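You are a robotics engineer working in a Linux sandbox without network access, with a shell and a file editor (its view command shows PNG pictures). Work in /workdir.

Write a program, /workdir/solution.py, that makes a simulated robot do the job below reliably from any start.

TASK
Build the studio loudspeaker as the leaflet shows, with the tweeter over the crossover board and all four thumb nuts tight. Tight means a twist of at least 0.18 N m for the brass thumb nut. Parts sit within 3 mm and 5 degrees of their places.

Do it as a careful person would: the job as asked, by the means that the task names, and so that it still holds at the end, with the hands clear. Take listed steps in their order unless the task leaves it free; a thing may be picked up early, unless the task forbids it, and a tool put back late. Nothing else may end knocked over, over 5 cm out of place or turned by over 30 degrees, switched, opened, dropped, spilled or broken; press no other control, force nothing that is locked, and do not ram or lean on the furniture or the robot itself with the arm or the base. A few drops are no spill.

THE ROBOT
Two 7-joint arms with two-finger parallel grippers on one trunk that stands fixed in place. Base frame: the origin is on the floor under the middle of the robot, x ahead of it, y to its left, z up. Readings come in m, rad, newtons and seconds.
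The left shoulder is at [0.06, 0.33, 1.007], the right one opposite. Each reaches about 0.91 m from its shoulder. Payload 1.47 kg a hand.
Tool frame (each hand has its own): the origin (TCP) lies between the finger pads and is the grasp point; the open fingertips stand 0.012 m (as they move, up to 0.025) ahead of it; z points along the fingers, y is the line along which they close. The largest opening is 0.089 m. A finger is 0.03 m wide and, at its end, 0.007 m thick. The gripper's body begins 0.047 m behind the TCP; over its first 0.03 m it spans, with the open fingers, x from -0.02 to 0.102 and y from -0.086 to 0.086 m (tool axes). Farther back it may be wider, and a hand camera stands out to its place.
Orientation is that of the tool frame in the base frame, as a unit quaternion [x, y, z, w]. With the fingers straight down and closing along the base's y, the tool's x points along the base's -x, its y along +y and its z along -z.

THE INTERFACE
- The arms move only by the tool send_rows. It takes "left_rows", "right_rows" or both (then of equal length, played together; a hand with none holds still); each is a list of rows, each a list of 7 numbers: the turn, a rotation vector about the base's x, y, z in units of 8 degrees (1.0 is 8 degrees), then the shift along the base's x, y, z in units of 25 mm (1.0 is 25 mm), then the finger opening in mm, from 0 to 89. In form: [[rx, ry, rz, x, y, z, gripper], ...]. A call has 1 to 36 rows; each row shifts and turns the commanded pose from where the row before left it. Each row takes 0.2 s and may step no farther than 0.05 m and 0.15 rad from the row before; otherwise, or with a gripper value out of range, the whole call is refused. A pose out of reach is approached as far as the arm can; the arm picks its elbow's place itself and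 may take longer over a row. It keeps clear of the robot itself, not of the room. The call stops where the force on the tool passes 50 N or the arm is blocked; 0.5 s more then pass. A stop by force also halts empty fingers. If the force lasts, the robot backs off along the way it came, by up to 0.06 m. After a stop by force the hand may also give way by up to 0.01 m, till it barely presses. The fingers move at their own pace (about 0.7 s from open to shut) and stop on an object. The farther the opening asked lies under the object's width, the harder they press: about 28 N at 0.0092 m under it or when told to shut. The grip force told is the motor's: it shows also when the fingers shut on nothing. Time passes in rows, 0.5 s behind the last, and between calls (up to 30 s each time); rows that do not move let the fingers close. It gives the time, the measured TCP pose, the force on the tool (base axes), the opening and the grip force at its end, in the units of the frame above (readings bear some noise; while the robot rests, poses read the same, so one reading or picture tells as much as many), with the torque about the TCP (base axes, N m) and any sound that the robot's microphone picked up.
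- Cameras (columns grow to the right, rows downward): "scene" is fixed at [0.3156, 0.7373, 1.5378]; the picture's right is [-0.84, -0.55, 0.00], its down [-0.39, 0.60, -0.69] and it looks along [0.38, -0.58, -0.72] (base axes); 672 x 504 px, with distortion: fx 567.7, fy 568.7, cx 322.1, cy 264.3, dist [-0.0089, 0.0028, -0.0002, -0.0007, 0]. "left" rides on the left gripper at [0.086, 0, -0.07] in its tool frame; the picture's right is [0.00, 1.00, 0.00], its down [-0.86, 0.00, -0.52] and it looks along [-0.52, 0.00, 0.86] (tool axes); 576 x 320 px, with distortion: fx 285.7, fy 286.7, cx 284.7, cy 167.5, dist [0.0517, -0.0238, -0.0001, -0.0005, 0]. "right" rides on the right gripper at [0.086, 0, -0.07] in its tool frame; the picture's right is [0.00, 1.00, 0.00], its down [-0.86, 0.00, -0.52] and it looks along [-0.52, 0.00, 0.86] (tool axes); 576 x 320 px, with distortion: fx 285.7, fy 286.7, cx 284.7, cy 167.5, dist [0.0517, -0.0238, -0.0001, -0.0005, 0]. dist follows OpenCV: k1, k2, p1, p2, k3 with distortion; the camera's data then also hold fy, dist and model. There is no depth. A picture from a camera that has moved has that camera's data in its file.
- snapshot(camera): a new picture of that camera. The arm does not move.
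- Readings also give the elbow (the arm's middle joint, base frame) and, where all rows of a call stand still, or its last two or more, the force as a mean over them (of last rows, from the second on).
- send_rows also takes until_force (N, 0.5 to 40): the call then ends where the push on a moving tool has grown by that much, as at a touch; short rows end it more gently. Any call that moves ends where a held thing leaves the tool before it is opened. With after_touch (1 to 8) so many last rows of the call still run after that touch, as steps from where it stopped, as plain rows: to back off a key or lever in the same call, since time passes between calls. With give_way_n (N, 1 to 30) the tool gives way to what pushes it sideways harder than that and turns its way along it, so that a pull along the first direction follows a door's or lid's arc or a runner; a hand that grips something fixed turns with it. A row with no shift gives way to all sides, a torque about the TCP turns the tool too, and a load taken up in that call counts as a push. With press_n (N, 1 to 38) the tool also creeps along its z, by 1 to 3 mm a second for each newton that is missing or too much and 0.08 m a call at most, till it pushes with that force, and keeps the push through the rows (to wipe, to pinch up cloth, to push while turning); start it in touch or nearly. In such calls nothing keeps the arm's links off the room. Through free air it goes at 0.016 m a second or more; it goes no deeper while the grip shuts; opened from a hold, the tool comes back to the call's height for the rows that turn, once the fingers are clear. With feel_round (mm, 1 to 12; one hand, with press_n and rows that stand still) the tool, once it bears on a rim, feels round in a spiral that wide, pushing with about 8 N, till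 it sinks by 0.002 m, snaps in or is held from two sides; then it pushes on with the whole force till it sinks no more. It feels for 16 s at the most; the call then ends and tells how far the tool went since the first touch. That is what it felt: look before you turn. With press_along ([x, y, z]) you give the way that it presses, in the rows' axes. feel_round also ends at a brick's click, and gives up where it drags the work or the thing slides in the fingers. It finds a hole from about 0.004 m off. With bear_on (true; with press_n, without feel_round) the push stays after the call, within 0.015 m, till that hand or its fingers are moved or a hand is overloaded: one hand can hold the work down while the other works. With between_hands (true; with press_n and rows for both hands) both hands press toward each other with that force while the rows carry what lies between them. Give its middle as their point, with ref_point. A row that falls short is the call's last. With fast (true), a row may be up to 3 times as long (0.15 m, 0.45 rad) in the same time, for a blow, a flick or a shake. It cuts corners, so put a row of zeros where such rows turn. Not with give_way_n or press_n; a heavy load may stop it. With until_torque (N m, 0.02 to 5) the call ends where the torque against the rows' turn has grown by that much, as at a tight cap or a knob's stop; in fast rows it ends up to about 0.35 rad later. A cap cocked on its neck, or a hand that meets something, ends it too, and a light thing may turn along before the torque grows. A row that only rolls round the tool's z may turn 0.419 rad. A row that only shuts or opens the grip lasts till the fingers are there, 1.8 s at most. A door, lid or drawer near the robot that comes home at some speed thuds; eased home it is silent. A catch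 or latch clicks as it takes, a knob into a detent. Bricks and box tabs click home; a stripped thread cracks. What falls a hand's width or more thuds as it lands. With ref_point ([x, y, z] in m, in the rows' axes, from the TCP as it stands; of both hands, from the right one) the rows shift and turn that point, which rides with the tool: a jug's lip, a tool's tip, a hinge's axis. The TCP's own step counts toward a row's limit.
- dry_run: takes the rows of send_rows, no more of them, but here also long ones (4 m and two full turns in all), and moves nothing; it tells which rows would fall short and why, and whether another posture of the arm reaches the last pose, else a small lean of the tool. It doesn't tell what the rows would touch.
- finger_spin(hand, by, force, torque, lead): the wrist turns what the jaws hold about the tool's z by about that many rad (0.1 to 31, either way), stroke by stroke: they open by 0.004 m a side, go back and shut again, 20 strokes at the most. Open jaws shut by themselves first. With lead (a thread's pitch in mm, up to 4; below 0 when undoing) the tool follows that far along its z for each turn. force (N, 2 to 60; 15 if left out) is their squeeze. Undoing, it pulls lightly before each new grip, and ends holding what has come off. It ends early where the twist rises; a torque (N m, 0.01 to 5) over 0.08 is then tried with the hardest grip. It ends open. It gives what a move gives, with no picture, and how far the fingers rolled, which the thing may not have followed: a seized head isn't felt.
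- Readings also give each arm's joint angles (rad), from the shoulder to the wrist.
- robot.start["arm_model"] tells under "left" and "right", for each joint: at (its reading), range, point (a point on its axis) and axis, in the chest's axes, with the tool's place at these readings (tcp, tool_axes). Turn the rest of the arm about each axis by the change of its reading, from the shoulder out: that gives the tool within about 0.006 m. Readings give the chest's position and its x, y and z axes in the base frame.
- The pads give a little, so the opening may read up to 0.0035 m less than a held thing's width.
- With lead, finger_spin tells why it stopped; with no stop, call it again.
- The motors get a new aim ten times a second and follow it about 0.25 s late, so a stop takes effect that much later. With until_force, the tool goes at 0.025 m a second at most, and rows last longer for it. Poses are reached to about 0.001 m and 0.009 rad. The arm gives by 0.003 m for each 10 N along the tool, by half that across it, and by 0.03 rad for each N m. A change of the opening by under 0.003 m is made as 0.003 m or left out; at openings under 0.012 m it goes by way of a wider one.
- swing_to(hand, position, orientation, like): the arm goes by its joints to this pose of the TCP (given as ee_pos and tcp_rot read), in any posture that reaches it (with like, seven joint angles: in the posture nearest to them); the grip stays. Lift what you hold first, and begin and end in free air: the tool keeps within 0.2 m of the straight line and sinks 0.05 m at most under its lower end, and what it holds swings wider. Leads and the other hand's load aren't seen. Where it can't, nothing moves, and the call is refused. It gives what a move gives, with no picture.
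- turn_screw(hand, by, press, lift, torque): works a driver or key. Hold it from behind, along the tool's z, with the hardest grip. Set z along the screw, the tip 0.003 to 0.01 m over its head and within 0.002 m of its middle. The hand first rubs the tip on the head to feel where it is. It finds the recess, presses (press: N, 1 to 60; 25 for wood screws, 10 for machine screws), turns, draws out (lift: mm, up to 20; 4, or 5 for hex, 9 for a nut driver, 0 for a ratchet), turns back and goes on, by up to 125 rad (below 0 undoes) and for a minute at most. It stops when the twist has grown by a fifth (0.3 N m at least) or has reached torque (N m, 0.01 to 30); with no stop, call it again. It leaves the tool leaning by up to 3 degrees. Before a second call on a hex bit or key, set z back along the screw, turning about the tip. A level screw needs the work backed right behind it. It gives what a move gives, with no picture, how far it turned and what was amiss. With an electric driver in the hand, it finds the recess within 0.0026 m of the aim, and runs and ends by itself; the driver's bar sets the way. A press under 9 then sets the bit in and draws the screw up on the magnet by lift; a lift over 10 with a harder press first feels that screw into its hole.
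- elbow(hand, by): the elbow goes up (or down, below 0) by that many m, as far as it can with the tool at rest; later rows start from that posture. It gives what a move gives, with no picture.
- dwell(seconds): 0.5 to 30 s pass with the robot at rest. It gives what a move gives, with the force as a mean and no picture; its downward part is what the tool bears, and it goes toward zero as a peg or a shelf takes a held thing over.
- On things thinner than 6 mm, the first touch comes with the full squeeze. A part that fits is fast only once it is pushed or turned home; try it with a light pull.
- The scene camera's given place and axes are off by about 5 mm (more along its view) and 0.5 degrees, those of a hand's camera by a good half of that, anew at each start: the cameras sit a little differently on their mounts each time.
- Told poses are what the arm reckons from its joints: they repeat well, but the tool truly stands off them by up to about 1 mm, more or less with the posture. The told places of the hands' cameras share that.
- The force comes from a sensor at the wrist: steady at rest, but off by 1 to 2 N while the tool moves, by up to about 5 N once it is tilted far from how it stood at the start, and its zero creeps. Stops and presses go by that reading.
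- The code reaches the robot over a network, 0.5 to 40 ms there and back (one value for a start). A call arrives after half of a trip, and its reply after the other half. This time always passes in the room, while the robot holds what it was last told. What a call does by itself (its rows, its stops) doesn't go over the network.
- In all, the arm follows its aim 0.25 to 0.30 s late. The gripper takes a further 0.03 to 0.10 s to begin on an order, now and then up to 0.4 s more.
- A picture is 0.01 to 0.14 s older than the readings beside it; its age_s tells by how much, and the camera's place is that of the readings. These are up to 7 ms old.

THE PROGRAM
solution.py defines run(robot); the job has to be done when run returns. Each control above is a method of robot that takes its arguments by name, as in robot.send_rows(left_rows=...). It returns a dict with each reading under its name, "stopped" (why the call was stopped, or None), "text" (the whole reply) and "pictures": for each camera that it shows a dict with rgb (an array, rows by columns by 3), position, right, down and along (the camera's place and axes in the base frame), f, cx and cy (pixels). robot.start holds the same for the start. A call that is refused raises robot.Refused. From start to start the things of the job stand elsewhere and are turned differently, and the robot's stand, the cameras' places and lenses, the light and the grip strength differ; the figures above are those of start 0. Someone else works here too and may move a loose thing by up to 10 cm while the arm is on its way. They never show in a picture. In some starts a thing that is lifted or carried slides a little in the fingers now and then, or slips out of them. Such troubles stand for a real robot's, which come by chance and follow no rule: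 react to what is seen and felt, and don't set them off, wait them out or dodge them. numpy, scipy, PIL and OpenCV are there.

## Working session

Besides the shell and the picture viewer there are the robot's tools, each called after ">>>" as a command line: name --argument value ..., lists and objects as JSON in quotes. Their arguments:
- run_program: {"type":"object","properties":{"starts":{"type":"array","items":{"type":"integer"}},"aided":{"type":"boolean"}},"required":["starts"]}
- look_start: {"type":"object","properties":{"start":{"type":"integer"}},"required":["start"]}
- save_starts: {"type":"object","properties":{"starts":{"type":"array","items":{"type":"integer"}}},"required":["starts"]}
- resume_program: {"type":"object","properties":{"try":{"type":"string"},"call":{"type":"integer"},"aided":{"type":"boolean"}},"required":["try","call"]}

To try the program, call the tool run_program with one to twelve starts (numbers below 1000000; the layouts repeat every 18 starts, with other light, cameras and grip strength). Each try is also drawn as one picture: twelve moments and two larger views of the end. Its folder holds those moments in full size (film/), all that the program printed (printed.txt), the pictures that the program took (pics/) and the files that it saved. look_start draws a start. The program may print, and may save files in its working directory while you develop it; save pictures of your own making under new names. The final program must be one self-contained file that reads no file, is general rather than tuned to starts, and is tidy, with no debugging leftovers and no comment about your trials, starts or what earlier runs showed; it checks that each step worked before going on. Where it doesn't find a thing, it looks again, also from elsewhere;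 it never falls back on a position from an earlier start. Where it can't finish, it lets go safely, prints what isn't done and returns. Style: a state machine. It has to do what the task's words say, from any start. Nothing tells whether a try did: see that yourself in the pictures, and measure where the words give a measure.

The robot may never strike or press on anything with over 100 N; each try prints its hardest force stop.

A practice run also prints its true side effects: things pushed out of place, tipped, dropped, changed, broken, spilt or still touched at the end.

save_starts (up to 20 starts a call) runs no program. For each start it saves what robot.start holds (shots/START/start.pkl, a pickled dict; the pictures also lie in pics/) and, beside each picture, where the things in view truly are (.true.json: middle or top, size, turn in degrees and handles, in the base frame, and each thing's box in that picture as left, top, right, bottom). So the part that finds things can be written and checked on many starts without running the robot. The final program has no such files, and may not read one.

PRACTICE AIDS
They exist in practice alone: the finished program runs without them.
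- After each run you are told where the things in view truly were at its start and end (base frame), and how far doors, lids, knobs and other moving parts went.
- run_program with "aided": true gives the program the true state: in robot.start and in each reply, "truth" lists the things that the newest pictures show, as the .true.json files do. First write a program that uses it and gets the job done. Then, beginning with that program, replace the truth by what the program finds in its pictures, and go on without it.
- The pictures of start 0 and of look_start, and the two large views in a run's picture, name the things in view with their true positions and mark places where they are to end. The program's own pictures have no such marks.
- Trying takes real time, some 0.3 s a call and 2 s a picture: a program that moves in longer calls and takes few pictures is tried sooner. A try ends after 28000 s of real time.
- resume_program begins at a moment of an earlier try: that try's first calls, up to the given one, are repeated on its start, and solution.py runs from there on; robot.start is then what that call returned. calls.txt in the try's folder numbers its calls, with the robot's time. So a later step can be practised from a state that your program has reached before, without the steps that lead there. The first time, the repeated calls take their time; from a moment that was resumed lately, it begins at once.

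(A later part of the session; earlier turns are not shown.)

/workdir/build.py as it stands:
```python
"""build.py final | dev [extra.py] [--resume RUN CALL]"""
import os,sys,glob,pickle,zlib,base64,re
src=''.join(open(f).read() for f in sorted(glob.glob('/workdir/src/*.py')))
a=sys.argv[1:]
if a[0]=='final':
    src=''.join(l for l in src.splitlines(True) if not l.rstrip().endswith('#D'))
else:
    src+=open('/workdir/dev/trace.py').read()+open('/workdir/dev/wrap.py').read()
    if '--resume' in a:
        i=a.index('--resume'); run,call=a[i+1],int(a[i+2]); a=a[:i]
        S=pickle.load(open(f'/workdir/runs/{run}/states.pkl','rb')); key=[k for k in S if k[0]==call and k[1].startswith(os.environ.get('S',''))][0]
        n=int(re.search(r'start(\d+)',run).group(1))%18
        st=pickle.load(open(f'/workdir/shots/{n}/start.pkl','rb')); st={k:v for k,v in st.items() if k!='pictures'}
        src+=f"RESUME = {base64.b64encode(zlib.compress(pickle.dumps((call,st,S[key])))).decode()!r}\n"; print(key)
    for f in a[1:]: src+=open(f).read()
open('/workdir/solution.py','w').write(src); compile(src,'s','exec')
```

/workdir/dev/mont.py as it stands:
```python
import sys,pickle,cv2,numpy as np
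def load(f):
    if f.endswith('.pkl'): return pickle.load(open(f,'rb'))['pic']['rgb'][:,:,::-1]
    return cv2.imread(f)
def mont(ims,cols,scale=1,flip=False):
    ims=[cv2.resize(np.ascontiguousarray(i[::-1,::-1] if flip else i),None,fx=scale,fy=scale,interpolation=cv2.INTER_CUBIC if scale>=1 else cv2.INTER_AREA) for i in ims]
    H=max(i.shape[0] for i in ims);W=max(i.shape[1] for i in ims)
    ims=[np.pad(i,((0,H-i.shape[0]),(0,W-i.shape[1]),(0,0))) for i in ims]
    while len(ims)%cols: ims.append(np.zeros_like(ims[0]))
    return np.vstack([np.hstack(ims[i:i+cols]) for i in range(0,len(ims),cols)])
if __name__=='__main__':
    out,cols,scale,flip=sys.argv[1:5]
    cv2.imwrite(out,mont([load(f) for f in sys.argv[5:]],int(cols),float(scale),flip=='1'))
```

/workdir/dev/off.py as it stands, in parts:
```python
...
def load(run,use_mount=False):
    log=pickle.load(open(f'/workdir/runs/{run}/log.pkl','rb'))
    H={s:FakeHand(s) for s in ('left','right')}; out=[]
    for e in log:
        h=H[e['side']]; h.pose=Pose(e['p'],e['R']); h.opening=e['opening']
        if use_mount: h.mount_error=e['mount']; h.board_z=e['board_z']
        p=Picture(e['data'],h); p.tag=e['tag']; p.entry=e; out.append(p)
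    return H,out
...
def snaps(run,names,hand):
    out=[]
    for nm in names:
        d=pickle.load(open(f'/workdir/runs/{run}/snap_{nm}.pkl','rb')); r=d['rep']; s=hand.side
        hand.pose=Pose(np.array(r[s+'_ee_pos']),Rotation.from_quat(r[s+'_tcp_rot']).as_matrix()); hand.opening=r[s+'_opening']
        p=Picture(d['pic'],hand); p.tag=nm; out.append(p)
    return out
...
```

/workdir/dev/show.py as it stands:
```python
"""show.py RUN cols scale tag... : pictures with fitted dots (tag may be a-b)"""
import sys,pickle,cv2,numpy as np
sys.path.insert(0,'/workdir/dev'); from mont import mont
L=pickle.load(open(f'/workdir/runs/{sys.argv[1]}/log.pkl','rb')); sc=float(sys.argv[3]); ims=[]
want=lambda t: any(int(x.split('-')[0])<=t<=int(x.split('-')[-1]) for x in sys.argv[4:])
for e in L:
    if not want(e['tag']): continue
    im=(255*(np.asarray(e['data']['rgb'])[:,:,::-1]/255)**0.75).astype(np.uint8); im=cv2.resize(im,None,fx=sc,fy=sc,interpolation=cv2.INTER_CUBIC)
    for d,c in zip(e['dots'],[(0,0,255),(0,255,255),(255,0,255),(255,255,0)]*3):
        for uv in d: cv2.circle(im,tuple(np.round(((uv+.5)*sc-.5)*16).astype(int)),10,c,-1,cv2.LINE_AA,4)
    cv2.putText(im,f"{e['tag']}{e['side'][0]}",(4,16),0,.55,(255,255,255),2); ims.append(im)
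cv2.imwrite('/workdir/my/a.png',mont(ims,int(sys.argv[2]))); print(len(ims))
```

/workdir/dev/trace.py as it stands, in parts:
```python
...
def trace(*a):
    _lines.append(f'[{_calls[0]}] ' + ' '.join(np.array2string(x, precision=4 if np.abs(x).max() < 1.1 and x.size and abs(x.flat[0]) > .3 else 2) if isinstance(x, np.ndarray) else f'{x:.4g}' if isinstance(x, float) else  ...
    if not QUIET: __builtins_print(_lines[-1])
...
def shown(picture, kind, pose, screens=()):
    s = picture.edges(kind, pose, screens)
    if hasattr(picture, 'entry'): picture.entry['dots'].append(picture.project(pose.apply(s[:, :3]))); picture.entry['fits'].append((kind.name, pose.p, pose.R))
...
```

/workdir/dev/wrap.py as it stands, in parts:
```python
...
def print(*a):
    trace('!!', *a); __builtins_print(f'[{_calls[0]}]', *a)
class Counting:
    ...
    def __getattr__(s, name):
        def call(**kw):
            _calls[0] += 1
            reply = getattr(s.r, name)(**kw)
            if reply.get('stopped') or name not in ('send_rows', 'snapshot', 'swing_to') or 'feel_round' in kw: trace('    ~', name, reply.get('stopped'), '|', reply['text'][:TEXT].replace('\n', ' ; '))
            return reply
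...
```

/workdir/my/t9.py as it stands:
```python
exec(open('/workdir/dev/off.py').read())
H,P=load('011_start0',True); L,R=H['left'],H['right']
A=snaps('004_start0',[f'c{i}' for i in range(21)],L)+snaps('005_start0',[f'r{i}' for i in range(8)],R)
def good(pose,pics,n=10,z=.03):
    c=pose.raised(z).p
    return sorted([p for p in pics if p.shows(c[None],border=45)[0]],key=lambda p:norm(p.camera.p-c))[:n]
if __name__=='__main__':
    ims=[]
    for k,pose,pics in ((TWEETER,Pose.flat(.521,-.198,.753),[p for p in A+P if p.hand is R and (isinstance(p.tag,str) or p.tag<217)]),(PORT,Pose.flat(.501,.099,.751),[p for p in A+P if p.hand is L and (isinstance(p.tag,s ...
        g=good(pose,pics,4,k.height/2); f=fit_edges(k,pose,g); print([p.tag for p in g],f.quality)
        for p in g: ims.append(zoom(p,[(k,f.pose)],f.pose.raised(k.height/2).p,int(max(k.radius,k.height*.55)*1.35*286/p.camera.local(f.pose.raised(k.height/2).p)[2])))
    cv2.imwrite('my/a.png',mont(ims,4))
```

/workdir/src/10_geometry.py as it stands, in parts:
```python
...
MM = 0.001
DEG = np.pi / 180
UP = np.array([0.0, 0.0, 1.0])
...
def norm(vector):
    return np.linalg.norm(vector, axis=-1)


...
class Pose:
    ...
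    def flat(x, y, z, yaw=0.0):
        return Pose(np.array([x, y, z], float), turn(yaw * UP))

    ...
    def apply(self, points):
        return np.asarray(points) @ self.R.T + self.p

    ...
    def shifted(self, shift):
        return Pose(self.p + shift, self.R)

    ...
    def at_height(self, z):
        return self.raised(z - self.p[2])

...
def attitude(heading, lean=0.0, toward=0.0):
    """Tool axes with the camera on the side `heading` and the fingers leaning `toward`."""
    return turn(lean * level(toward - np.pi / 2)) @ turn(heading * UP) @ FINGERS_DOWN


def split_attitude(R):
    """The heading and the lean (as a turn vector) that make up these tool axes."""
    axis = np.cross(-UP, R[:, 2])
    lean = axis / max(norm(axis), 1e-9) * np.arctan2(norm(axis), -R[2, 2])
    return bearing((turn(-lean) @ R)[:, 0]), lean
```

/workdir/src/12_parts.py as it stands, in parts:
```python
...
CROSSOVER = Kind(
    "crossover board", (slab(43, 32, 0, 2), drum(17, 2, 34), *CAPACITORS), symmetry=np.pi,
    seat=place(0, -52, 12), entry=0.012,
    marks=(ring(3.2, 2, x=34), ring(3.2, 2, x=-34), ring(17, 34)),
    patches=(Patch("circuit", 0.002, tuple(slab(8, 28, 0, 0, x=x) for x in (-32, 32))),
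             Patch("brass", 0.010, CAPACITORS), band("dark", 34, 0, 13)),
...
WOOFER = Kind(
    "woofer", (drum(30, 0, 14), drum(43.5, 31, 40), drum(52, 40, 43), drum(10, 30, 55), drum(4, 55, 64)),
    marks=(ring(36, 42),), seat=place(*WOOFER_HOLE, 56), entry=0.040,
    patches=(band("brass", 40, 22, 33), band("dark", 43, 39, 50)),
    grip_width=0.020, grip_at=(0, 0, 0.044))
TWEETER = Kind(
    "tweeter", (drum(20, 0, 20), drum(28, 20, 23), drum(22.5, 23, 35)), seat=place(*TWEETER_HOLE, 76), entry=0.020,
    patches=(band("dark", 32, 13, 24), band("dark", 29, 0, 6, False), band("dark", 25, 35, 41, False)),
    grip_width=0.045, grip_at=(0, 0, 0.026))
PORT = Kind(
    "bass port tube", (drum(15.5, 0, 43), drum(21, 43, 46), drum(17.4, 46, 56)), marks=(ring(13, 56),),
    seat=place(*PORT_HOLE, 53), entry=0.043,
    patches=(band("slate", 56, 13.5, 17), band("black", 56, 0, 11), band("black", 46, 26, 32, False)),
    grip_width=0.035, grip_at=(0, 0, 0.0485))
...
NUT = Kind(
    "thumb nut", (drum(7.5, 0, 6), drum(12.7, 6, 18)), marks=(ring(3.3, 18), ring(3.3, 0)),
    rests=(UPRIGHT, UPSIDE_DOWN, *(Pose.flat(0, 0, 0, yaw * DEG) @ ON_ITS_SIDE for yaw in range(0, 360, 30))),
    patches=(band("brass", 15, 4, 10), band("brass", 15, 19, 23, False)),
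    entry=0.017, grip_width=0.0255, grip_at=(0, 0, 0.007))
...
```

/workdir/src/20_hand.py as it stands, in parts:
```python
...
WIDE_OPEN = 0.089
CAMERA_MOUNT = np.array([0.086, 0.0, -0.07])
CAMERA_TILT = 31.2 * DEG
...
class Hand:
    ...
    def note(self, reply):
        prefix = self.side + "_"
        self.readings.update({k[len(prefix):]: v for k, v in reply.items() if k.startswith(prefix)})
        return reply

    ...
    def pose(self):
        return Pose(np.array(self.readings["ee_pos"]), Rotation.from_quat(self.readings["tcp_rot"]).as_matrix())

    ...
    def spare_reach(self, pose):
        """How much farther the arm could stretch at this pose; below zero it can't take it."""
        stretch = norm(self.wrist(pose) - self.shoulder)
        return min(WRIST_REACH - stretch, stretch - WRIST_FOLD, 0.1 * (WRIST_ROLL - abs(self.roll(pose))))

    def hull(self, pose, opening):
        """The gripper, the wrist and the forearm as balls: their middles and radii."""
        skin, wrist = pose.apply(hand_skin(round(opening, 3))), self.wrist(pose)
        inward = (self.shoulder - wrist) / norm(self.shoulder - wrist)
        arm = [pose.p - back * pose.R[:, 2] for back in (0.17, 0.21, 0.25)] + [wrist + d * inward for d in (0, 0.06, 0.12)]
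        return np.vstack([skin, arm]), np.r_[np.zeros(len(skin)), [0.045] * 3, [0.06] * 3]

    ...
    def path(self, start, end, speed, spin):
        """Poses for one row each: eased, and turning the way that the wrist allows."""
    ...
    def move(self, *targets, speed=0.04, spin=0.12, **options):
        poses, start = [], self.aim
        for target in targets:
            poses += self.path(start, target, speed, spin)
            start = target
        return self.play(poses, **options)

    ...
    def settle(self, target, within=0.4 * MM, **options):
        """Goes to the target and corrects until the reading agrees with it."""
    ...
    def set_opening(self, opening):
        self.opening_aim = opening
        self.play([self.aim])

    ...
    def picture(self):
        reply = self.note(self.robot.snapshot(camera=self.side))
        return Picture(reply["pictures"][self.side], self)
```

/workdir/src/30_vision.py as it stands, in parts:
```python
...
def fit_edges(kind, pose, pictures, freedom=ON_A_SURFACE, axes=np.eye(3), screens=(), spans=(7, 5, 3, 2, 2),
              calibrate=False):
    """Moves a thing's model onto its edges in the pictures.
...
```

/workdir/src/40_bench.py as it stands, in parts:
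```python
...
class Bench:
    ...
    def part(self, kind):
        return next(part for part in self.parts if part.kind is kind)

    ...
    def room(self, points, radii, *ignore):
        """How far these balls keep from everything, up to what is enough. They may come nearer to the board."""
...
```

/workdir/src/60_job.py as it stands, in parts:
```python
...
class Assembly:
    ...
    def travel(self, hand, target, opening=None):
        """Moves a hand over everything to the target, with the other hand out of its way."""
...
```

View /workdir/runs/011_start0/film.png

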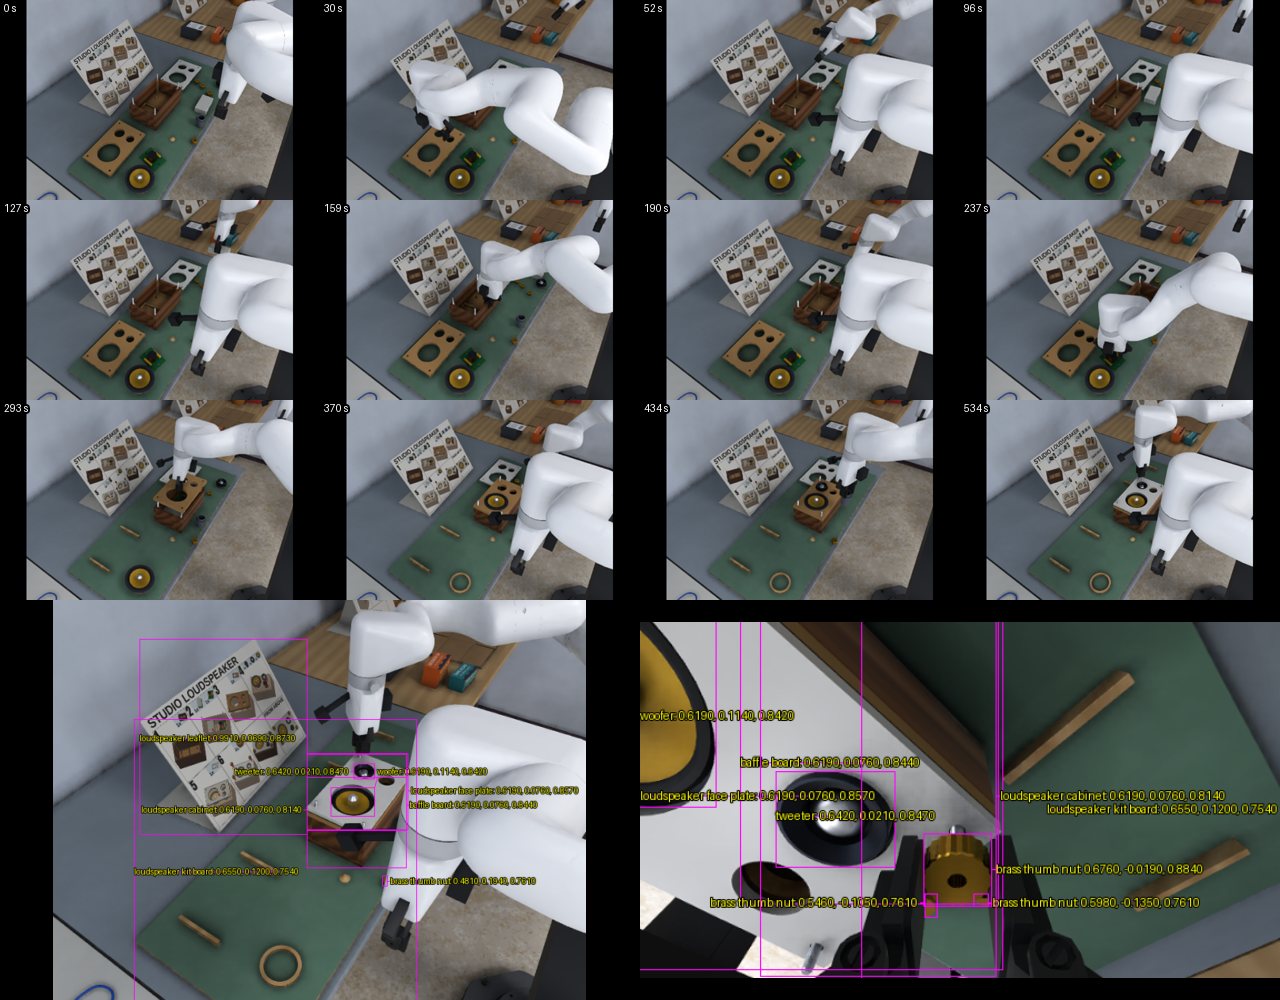

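```bash
cd /workdir; cat > my/e_spin.py <<'E'
TEXT=700
QUIET=False
def EXPERIMENT(job):
    hand=job.move.hand
    hand.picture()
    trace(hand.pose.p, hand.readings['joint angles'] if 'joint angles' in hand.readings else list(hand.readings))
    r=hand.note(job.robot.finger_spin(hand=hand.side,by=6.28,lead=1.0,torque=0.25))
    trace([k for k in r], r['t'])
    trace(hand.pose.p, hand.force, split_attitude(hand.pose.R)[0]/DEG)
    hand.picture()
E
S=TIGHTEN python3 build.py dev my/e_spin.py --resume 011_start0 359
```

```text
(359, 'TIGHTEN')
```

>>> resume_program --try "011_start0" --call 359

```text
start 0: the program ran to its end; ended at 558 s after 3 calls; force stops 0; side effects: none; picture: runs/012_start0/film.png
truly, at the start (base frame, m): crossover board middle [0.584, 0.353, 0.769], turned 79.0 degrees; damping block middle [0.535, -0.014, 0.767], turned 3.0 degrees; baffle board middle [0.735, 0.395, 0.774], turned -90.0 degrees; woofer middle [0.565, 0.46, 0.784], turned -90.0 degrees; tweeter middle [0.522, -0.198, 0.769], turned 51.0 degrees; bass port tube middle [0.501, 0.1, 0.78], turned -31.0 degrees; loudspeaker face plate middle [0.735, -0.155, 0.772], turned -90.0 degrees; brass thumb nut middle [0.639, -0.154, 0.761], turned 0.0 degrees; brass thumb nut middle [0.598, -0.135, 0.761], turned -88.0 degrees; brass thumb nut middle [0.481, 0.194, 0.761], turned 178.0 degrees; brass thumb nut middle [0.546, -0.105, 0.761], turned 139.0 degrees; loudspeaker kit board middle [0.655, 0.12, 0.754], turned -90.0 degrees; loudspeaker cabinet middle [0.717, 0.12, 0.814], turned -90.0 degrees
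truly, at the end (base frame, m): crossover board middle [0.618, 0.038, 0.791], turned 84.0 degrees; damping block middle [0.619, 0.12, 0.779], turned -90.0 degrees; baffle board middle [0.619, 0.077, 0.844], turned -90.0 degrees; woofer middle [0.619, 0.114, 0.842], turned -106.0 degrees; tweeter middle [0.642, 0.021, 0.847], turned 69.0 degrees; bass port tube middle [0.506, 0.032, 0.771], turned -84.0 degrees; loudspeaker face plate middle [0.619, 0.076, 0.857], turned -90.0 degrees; brass thumb nut middle [0.675, -0.02, 0.875], turned 44.0 degrees; brass thumb nut middle [0.598, -0.135, 0.761], turned -88.0 degrees; brass thumb nut middle [0.481, 0.194, 0.761], turned 178.0 degrees; brass thumb nut middle [0.546, -0.105, 0.761], turned 139.0 degrees; loudspeaker cabinet middle [0.619, 0.076, 0.814], turned -90.0 degrees; loudspeaker kit board middle [0.655, 0.12, 0.754], turned -90.0 degrees; loudspeaker leaflet middle [0.991, 0.069, 0.873], turned -85.0 degrees
[360] [ 0.6752 -0.02    0.9075] [0.387, 0.908, 0.169, 0.869, -0.134, 1.377, -0.272]
[361]     ~ finger_spin None | t: 558.2 ; left_ee_pos: [0.3803, 0.4095, 1.0405] ; left_tcp_rot: [1.0, 0.0, 0.0, 0.0] ; left_ft_force: [0.0, -0.4, 0.1] ; left_mean force: [0.04, -0.5, 0.11] ; left_wrist_torque: [0.04, -0.01, 0.0] ; left_opening: 0.0888 ; left_grip_force: 0.1 ; left_joint angles: [0.63, -0.682, -0.648, 2.286, -0.394, 1.44, 0.155] ; left_elbow: [-0.044, 0.4449, 1.2609] ; right_ee_pos: [0.6746, -0.0207, 0.906] ; right_tcp_rot: [-0.381, 0.925, 0.003, -0.003] ; right_ft_force: [0.3, -0.1, 0.1] ; right_mean force: [0.25, -0.41, -0.21] ; right_wrist_torque: [0.01, 0.06, -0.01] ; right_opening: 0.038 ; right_grip_force: 0.0 ; right_joint angles: [0.614, 0.922, -0.323, 0.873, 0.265, 1.386, 2.723] ; right_elbow: [0.285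, -0.192, 1.1451] ; chest position:
[361] ['stopped', 'text', 't', 'left_ee_pos', 'left_tcp_rot', 'left_ft_force', 'left_mean force', 'left_wrist_torque', 'left_opening', 'left_grip_force', 'left_joint angles', 'left_elbow', 'right_ee_pos', 'right_tcp_rot', 'right_ft_force', 'right_mean force', 'right_wrist_torque', 'right_opening', 'right_grip_force', 'right_joint angles', 'right_elbow', 'chest position', 'chest axes', 'fingers rolled', 'strokes', 'pictures'] 558.2
[361] [ 0.6746 -0.0207  0.906 ] [ 0.3 -0.1  0.1] -135.2
calls 362 pics 2 cpu 0
```

```bash
cd /workdir; cat runs/012_start0/calls.txt | tail -4 | cut -c1-400; python3 dev/show.py 012_start0 2 1.3 0-999; sed -i "s/reply\['text'\]\[:TEXT\]/reply['text'].split('chest axes')[-1][65:TEXT]/" dev/wrap.py
```

```text
359 533.9 s snapshot
360 533.9 s snapshot
361 558.2 s finger_spin
362 558.2 s snapshot
2
```

View /workdir/my/a.png

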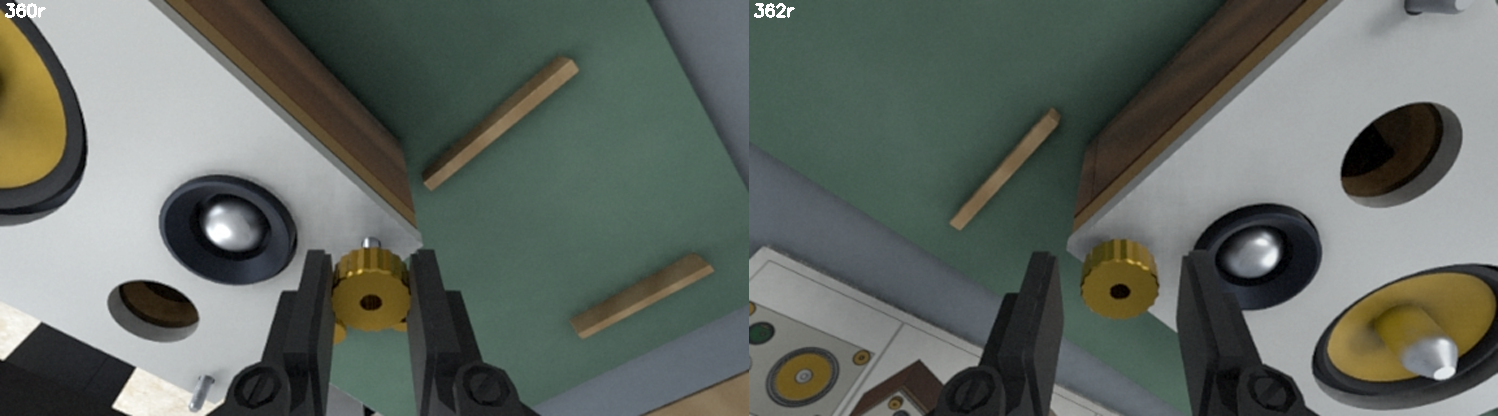

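```bash
cd /workdir; cat > my/e_spin.py <<'E'
TEXT=900
QUIET=False
def nutfit(job,hand):
    p=hand.picture()
    guess=Pose.flat(*hand.pose.p[:2],.752+.113)
    f=fit_edges(NUT,guess,[p],[.001,.001,.01,1e-5,1e-5,1e-5],spans=(10,7,5,3,2,2)); shown(p,NUT,f.pose)
    trace('nut',f.quality,f.count,f.pose.p, 'tcp',hand.pose.p)
def EXPERIMENT(job):
    hand=job.move.hand
    hand.set_opening(.036)
    job.robot.dwell(seconds=1)
    nutfit(job,hand)
    hand.settle(hand.pose.at_height(.8985))
    nutfit(job,hand)
    for i in range(8):
        r=hand.note(job.robot.finger_spin(hand=hand.side,by=6.28,lead=1.0,torque=0.25))
        trace(r['t'],hand.pose.p, hand.force, split_attitude(hand.pose.R)[0]/DEG, hand.readings['joint angles'][-1])
        nutfit(job,hand)
        if r['fingers rolled']<6: break
E
S=TIGHTEN python3 build.py dev my/e_spin.py --resume 011_start0 359
```

```text
(359, 'TIGHTEN')
```

>>> resume_program --try "011_start0" --call 359

```text
start 0: the program ran to its end; ended at 754 s after 23 calls; force stops 0; side effects: none; picture: runs/013_start0/film.png
truly, at the start (base frame, m): crossover board middle [0.584, 0.353, 0.769], turned 79.0 degrees; damping block middle [0.535, -0.014, 0.767], turned 3.0 degrees; baffle board middle [0.735, 0.395, 0.774], turned -90.0 degrees; woofer middle [0.565, 0.46, 0.784], turned -90.0 degrees; tweeter middle [0.522, -0.198, 0.769], turned 51.0 degrees; bass port tube middle [0.501, 0.1, 0.78], turned -31.0 degrees; loudspeaker face plate middle [0.735, -0.155, 0.772], turned -90.0 degrees; brass thumb nut middle [0.639, -0.154, 0.761], turned 0.0 degrees; brass thumb nut middle [0.598, -0.135, 0.761], turned -88.0 degrees; brass thumb nut middle [0.481, 0.194, 0.761], turned 178.0 degrees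; brass thumb nut middle [0.546, -0.105, 0.761], turned 139.0 degrees; loudspeaker kit board middle [0.655, 0.12, 0.754], turned -90.0 degrees; loudspeaker cabinet middle [0.717, 0.12, 0.814], turned -90.0 degrees
truly, at the end (base frame, m): baffle board middle [0.619, 0.076, 0.844], turned -90.0 degrees; woofer middle [0.619, 0.114, 0.842], turned -106.0 degrees; tweeter middle [0.642, 0.021, 0.848], turned 69.0 degrees; loudspeaker face plate middle [0.619, 0.076, 0.862], turned -90.0 degrees; brass thumb nut middle [0.675, -0.02, 0.868], turned -128.0 degrees; brass thumb nut middle [0.481, 0.194, 0.761], turned 178.0 degrees; brass thumb nut middle [0.546, -0.105, 0.761], turned 139.0 degrees; loudspeaker cabinet middle [0.619, 0.075, 0.814], turned -90.0 degrees; loudspeaker kit board middle [0.655, 0.12, 0.754], turned -90.0 degrees; loudspeaker leaflet middle [0.991, 0.069, 0.873], turned -85.0 degrees
[361]     ~ dwell None | 
[362] nut 0.7818 55 [ 0.6741 -0.0207  0.8681] tcp [ 0.6746 -0.0193  0.9076]
[366] nut 0.7818 55 [ 0.6738 -0.0206  0.8678] tcp [ 0.6741 -0.0193  0.8986]
[367]     ~ finger_spin None | led: 6.283 ; strokes: 3
[367] 558.1 [ 0.675  -0.0204  0.8981] [ 0.1 -0.2  0.3] -135.1 2.717
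[368] nut 0.7895 57 [ 0.6751 -0.0193  0.8665] tcp [ 0.675  -0.0204  0.8981]
[369]     ~ finger_spin None | led: 6.283 ; strokes: 3
[369] 585.2 [ 0.675  -0.0206  0.8977] [ 0.1 -0.4  0.3] -135 2.714
[370] nut 0.7895 57 [ 0.675  -0.0193  0.8654] tcp [ 0.675  -0.0206  0.8977]
[371]     ~ finger_spin None | led: 6.283 ; strokes: 3
[371] 612.5 [ 0.6748 -0.0206  0.8968] [-0.1 -0.2  0.5] -134.8 2.712
[372] nut 0.7895 57 [ 0.6749 -0.0197  0.8648] tcp [ 0.6748 -0.0206  0.8968]
[373]     ~ finger_spin None | led: 6.283 ; strokes: 3
[373] 639.1 [ 0.6748 -0.0206  0.8962] [ 0.  -0.5  0.1] -135 2.716
[374] nut 0.807 57 [ 0.6749 -0.0197  0.8636] tcp [ 0.6748 -0.0206  0.8962]
[375]     ~ finger_spin None | led: 6.283 ; strokes: 3
[375] 666.2 [ 0.675  -0.0203  0.8949] [ 0.  -0.5  0. ] -135 2.716
[376] nut 0.7895 57 [ 0.675  -0.0194  0.8624] tcp [ 0.675  -0.0203  0.8949]
[377]     ~ finger_spin None | led: 6.283 ; strokes: 3
[377] 693.3 [ 0.6745 -0.0206  0.8942] [ 0.1 -0.4  0.2] -134.8 2.714
[378] nut 0.8596 57 [ 0.675  -0.0195  0.8612] tcp [ 0.6745 -0.0206  0.8942]
[379]     ~ finger_spin None | led: 6.283 ; strokes: 3
[379] 720.6 [ 0.6747 -0.0205  0.893 ] [ 0.3 -0.2  0.1] -134.7 2.712
[380] nut 0.7544 57 [ 0.6747 -0.0195  0.8603] tcp [ 0.6747 -0.0205  0.893 ]
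[381]     ~ finger_spin the twist at the wrist rose to the torque asked for | led: 2.688 ; strokes: 4 ; stopped: the twist at the wrist rose to the torque asked for
[381] 754.1 [ 0.6749 -0.0203  0.8925] [0.3 0.  0.4] -91.46 1.998
[382] nut 0.8 55 [ 0.6744 -0.0192  0.86  ] tcp [ 0.6749 -0.0203  0.8925]
calls 382 pics 10 cpu 1
```

```bash
cd /workdir; ls my runs/002_start0 runs/003_start0 runs/004_start0 runs/005_start0 | head -120; cat dev/explore1.py | head -20
```

```text
my:
a.png
d0left.npy
d0right.npy
e.py
e_spin.py
m0.png
m1.png
m2.png
o1.txt
o2.txt
t1.py
t2.py
t3.py
t4.py
t5.py
t6.py
t7.py
t8.py
t9.py

runs/002_start0:
calls.txt
film
film.png
pics
printed.txt
snap_leaf0.pkl
snap_leaf1.pkl
snap_leaf2.pkl
snap_leaf3.pkl
snap_leaf4.pkl
snap_leaf5.pkl
snap_leaf6.pkl
snap_part0.pkl
snap_part1.pkl
snap_part2.pkl
snap_part3.pkl
snap_part4.pkl
snap_rpart0.pkl
snap_rpart1.pkl
snap_rpart2.pkl
snap_rpart3.pkl
solution.py

runs/003_start0:
calls.txt
film
film.png
pics
printed.txt
snap_after.pkl
snap_after_scene.pkl
snap_c0.pkl
snap_c1.pkl
snap_c2.pkl
snap_c3.pkl
snap_c4.pkl
snap_c5.pkl
snap_c6.pkl
snap_c7.pkl
snap_c8.pkl
snap_c9.pkl
snap_g0.pkl
snap_g1.pkl
snap_g2.pkl
snap_g3.pkl
snap_g4.pkl
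snap_wall.pkl
solution.py

runs/004_start0:
calls.txt
film
film.png
pics
printed.txt
snap_after.pkl
snap_after_scene.pkl
snap_c0.pkl
snap_c1.pkl
snap_c10.pkl
snap_c11.pkl
snap_c12.pkl
snap_c13.pkl
snap_c14.pkl
snap_c15.pkl
snap_c16.pkl
snap_c17.pkl
snap_c18.pkl
snap_c19.pkl
snap_c2.pkl
snap_c20.pkl
snap_c3.pkl
snap_c4.pkl
snap_c5.pkl
snap_c6.pkl
snap_c7.pkl
snap_c8.pkl
snap_c9.pkl
snap_wall.pkl
solution.py

runs/005_start0:
calls.txt
film
film.png
pics
printed.txt
snap_g0.pkl
snap_g12.pkl
snap_g26.pkl
snap_g34.pkl
snap_g44.pkl
snap_g56.pkl
snap_g70.pkl
snap_r0.pkl
snap_r1.pkl
snap_r10.pkl
snap_r11.pkl
def run(robot):
    b=Bot(robot)
    h='left'
    R=tool(0,30)
    rep=b.go(h,[0.70,0.20,1.05],R)
    print(rep['text']); print(rep.keys())
    for i,(y,x,z) in enumerate([(0.12,0.74,1.02),(0.24,0.82,1.02),(0.14,0.82,1.02),(0.03,0.80,1.02),(0.24,0.79,0.93),(0.14,0.79,0.93),(0.04,0.79,0.93)]):
        b.go(h,[x,y,z],R); b.snap(h,f'leaf{i}')
    R=tool(0,0)
    for i,p in enumerate([(0.68,0.12,0.97),(0.70,0.40,0.90),(0.55,0.46,0.87),(0.58,0.35,0.85),(0.50,0.12,0.85)]):
        b.go(h,[p[0],p[1],max(p[2],0.95)],R); b.go(h,p,R); b.snap(h,f'part{i}')
    b.go(h,[0.45,0.4,1.05],R)
    h='right'
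    for i,p in enumerate([(0.52,-0.198,0.83),(0.55,-0.105,0.81),(0.535,-0.03,0.85),(0.68,-0.16,0.90)]):
        b.go(h,[p[0],p[1],max(p[2],0.95)],R); b.go(h,p,R); b.snap(h,f'rpart{i}')
```

View /workdir/runs/013_start0/film.png

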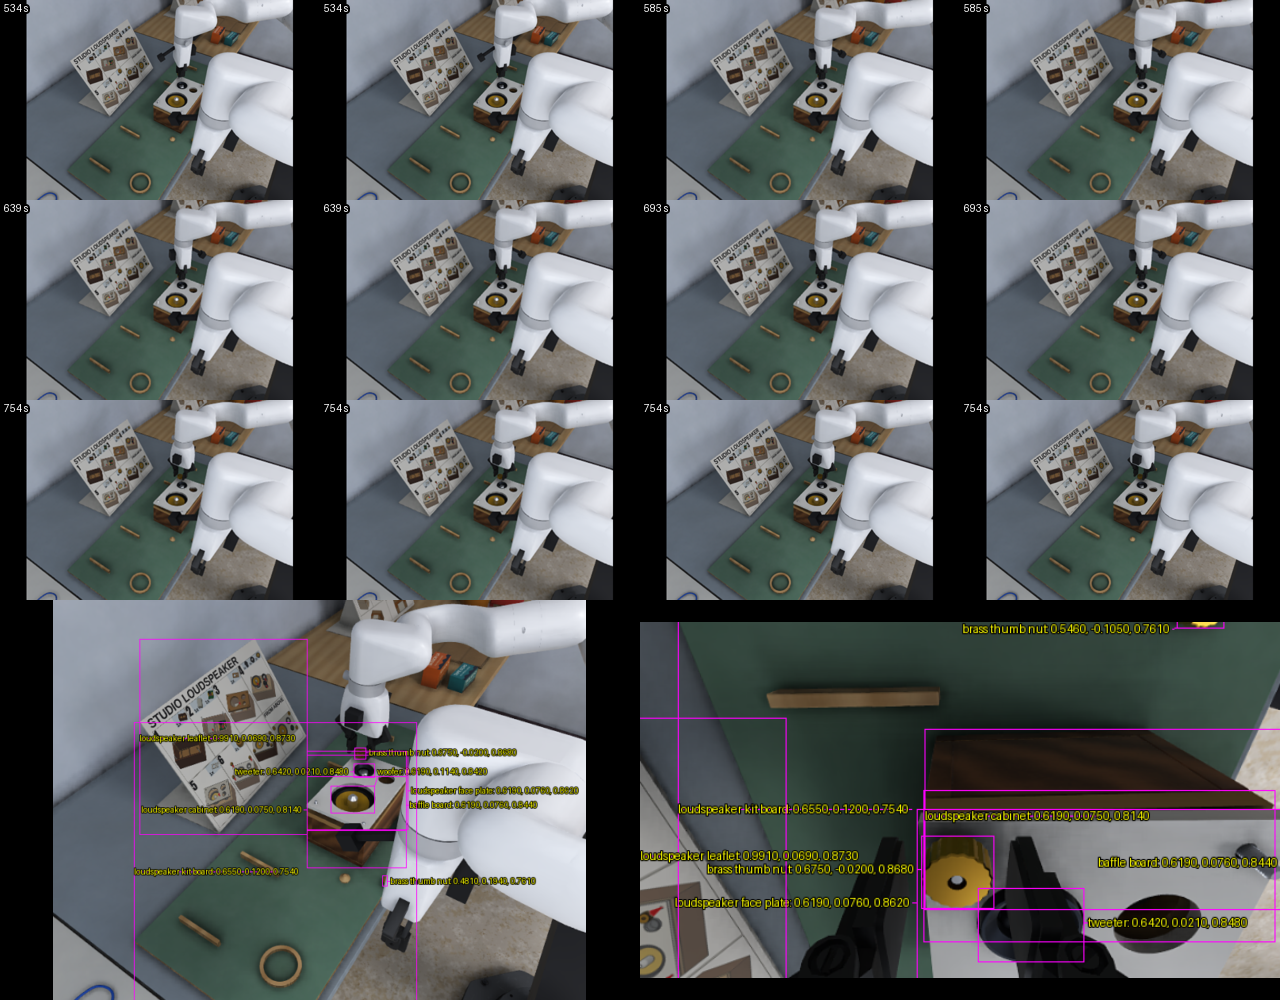

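```bash
cd /workdir; python3 -c "
import pickle,cv2,numpy as np,sys
sys.path.insert(0,'dev'); from mont import mont
ims=[]
for n in (2,4,5,6):
    d=pickle.load(open(f'runs/002_start0/snap_leaf{n}.pkl','rb')); im=np.asarray(d['pic']['rgb'])[:,:,::-1]
    ims.append(cv2.resize(np.ascontiguousarray(im[::-1,::-1]),None,fx=1.4,fy=1.4,interpolation=cv2.INTER_CUBIC))
cv2.imwrite('my/a.png',mont(ims,2))"
```

```text
(no output)
```

View /workdir/my/a.png

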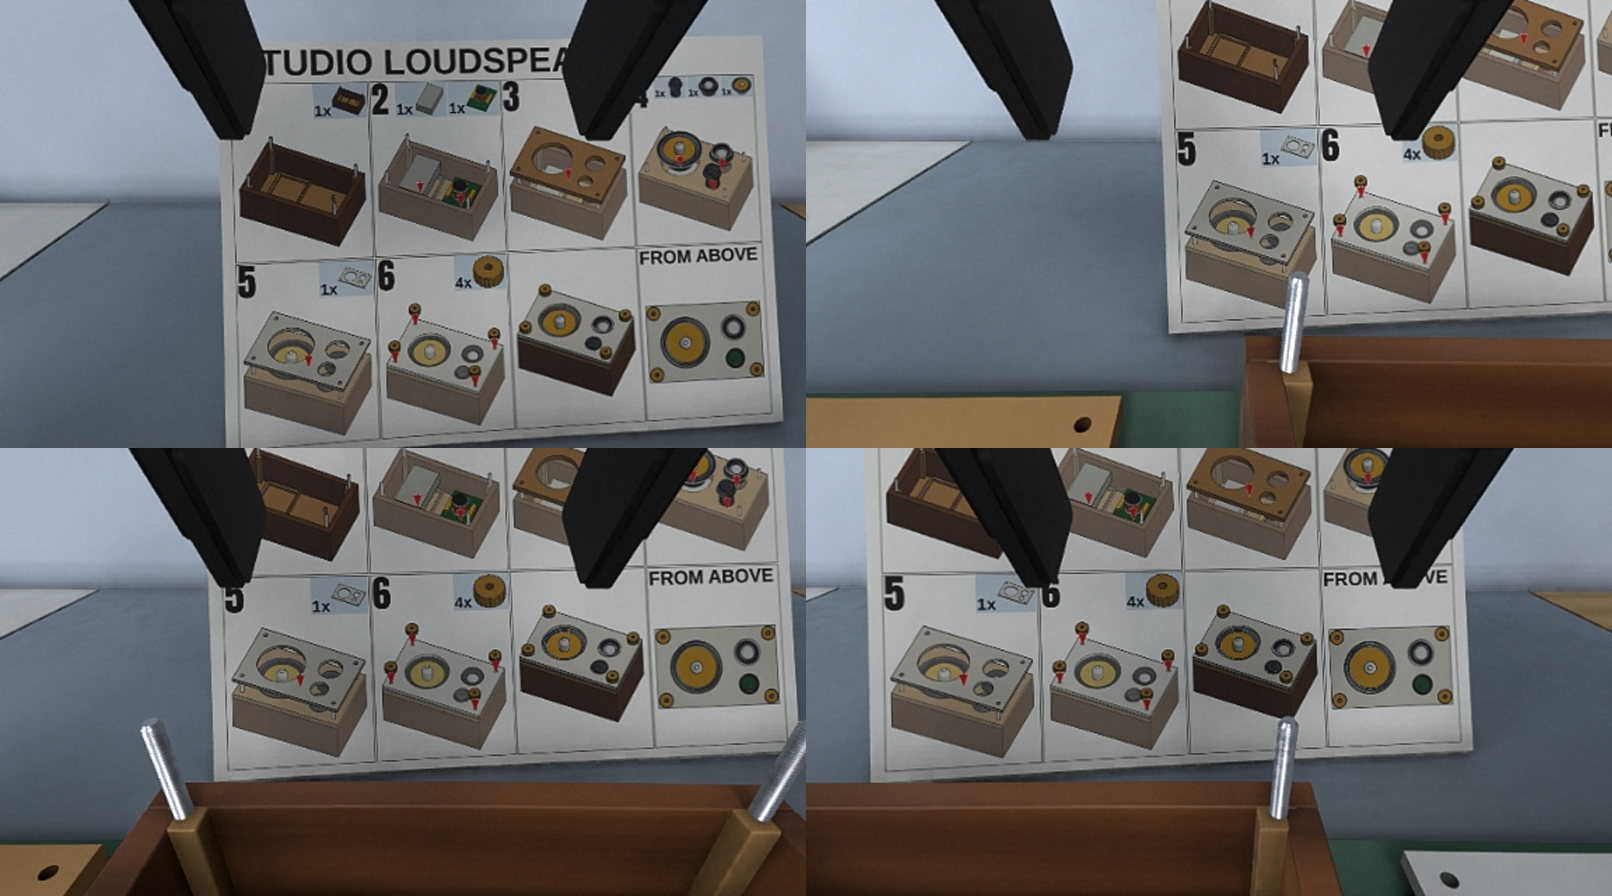

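```bash
cd /workdir
python3 - <<'E'
import re
s=open('dev/off.py').read()
s=s.replace("""        hand.pose=Pose(np.array(r[s+'_ee_pos']),Rotation.from_quat(r[s+'_tcp_rot']).as_matrix()); hand.opening=r[s+'_opening']
""","""        if s+'_ee_pos' not in r: continue
        hand.pose=Pose(np.array(r[s+'_ee_pos']),Rotation.from_quat(r[s+'_tcp_rot']).as_matrix()); hand.opening=r[s+'_opening']
        if norm(hand.pose.p-d['pic']['position'])>.13: continue
""")
open('dev/off.py','w').write(s)
E
ls runs/005_start0; python3 my/t9.py
```

```text
calls.txt
film
film.png
pics
printed.txt
snap_g0.pkl
snap_g12.pkl
snap_g26.pkl
snap_g34.pkl
snap_g44.pkl
snap_g56.pkl
snap_g70.pkl
snap_r0.pkl
snap_r1.pkl
snap_r10.pkl
snap_r11.pkl
snap_r12.pkl
snap_r13.pkl
snap_r2.pkl
snap_r3.pkl
snap_r4.pkl
snap_r5.pkl
snap_r6.pkl
snap_r7.pkl
snap_r8.pkl
snap_r9.pkl
solution.py
[216, 213, 62, 55] 0.7483660130718954
[265, 68, 77, 205] 0.6666666666666666
[333, 25, 31, 330] 0.8446601941747572
```

View /workdir/my/a.png

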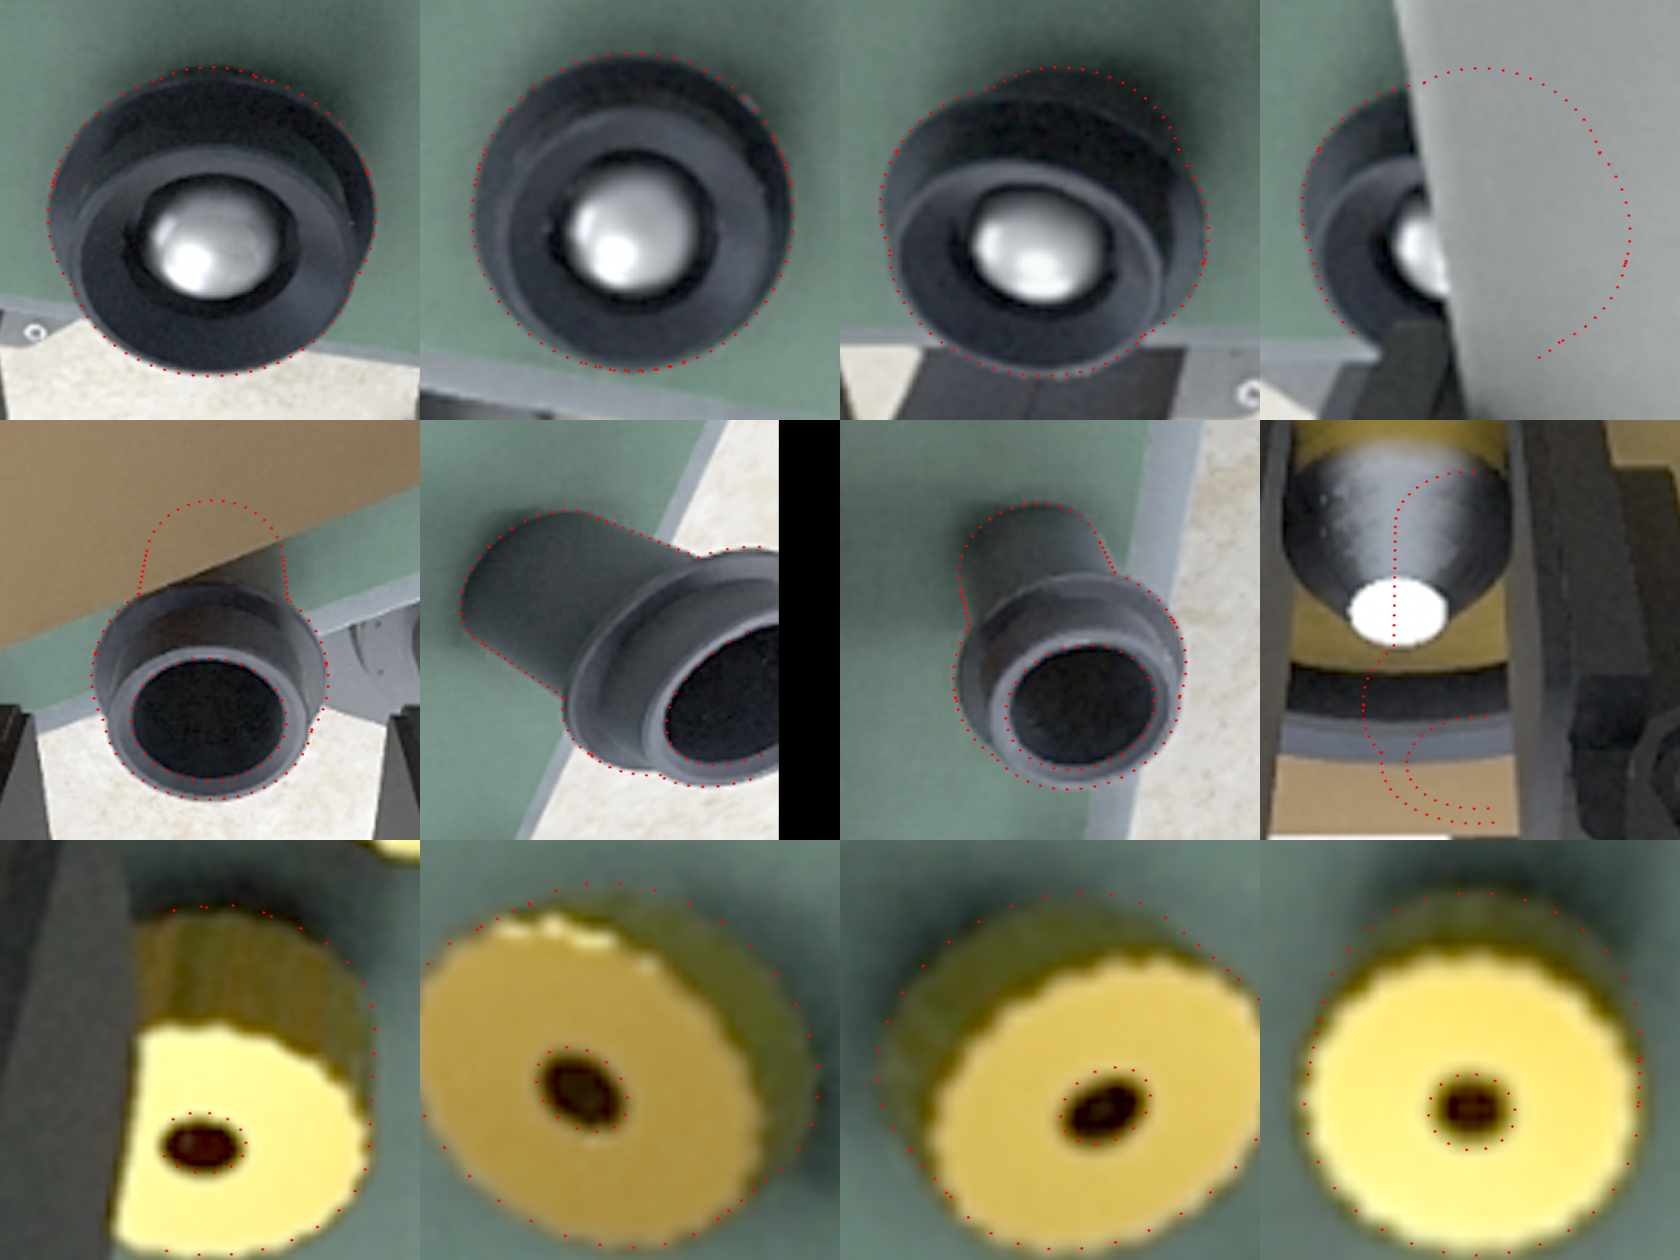

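```bash
cd /workdir; python3 - <<'E'
import json,glob
seen=set()
for f in sorted(glob.glob('shots/*/pics/*.true.json')):
    for t in json.load(open(f))['things']:
        if t['name'] not in seen:
            seen.add(t['name']); print({k:v for k,v in t.items() if k not in('box',)})
E
cat > my/e_orbit.py <<'E'
def EXPERIMENT(job):
    b=job.bench; L,R=job.hands
    def view(hand,point,heading,lean,dist):
        A=attitude(heading*DEG,lean*DEG,heading*DEG)
        look=A@np.array([-np.sin(CAMERA_TILT-12*DEG),0,np.cos(CAMERA_TILT-12*DEG)])
        pose=Pose(point-dist*look-A@CAMERA_MOUNT,A)
        for _ in range(30):
            if b.room(*hand.hull(pose,WIDE_OPEN))>8*MM: break
            pose=pose.shifted(-.005*look)
        else: return
        if hand.spare_reach(pose)<0: return
        try: job.travel(hand,pose,WIDE_OPEN)
        except Trouble as t: trace(t); return
        hand.picture()
    for hand,thing in ((L,b.part(PORT)),(L,b.part(CROSSOVER)),(L,b.part(WOOFER)),(R,b.part(TWEETER)),(R,b.parts[-3])):
        trace(thing.kind.name)
        for heading,lean in ((-90,-15),(-45,15),(0,-35),(0,-10),(0,20),(60,0),(110,-25)):
            view(hand,thing.pose.p+UP*thing.kind.height/2,heading,lean,.15 if thing.kind is not WOOFER else .19)
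    trace('cabinet')
    for hand in (R,L):
      for heading,lean,y in ((0,20,.05),(0,20,-.05),(0,5,0),(90,10,.03),(-90,10,-.03),(90,-10,-.05),(-90,-10,.05)):
        view(hand,b.cabinet.pose.apply((-.01,y,.05)),heading,lean,.2)
E
S=CHOOSE python3 build.py dev my/e_orbit.py --resume 011_start0 32
```

```text
{'name': 'crossover board', 'centre': [0.584, 0.353, 0.769], 'size': [0.064, 0.086, 0.034], 'yaw': 79.0, 'tilt': 0, 'foot_top_z': [0.752, 0.786]}
{'name': 'damping block', 'centre': [0.535, -0.014, 0.767], 'size': [0.056, 0.1, 0.03], 'yaw': 3.0, 'tilt': 0, 'foot_top_z': [0.752, 0.782]}
{'name': 'baffle board', 'centre': [0.735, 0.395, 0.774], 'size': [0.22, 0.14, 0.012], 'yaw': -90.0, 'tilt': 0, 'foot_top_z': [0.768, 0.78]}
{'name': 'woofer', 'centre': [0.565, 0.46, 0.784], 'size': [0.104, 0.104, 0.064], 'yaw': -90.0, 'tilt': 0, 'foot_top_z': [0.752, 0.816]}
{'name': 'tweeter', 'centre': [0.522, -0.198, 0.769], 'size': [0.056, 0.056, 0.035], 'yaw': 51.0, 'tilt': 0, 'foot_top_z': [0.752, 0.787]}
{'name': 'bass port tube', 'centre': [0.501, 0.1, 0.78], 'size': [0.042, 0.042, 0.057], 'yaw': -31.0, 'tilt': 0, 'foot_top_z': [0.752, 0.809]}
{'name': 'loudspeaker face plate', 'centre': [0.735, -0.155, 0.772], 'size': [0.22, 0.14, 0.008], 'yaw': -90.0, 'tilt': 0, 'foot_top_z': [0.768, 0.776]}
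{'name': 'brass thumb nut', 'centre': [0.639, -0.154, 0.761], 'size': [0.026, 0.025, 0.018], 'yaw': 0.0, 'tilt': 0, 'foot_top_z': [0.752, 0.77]}
{'name': 'loudspeaker kit board', 'centre': [0.655, 0.12, 0.754], 'size': [0.9, 0.35, 0.028], 'yaw': -90.0, 'tilt': 0, 'foot_top_z': [0.74, 0.768]}
{'name': 'loudspeaker cabinet', 'centre': [0.717, 0.12, 0.814], 'size': [0.22, 0.14, 0.124], 'yaw': -90.0, 'tilt': 0, 'foot_top_z': [0.752, 0.876]}
(32, 'CHOOSE')
```

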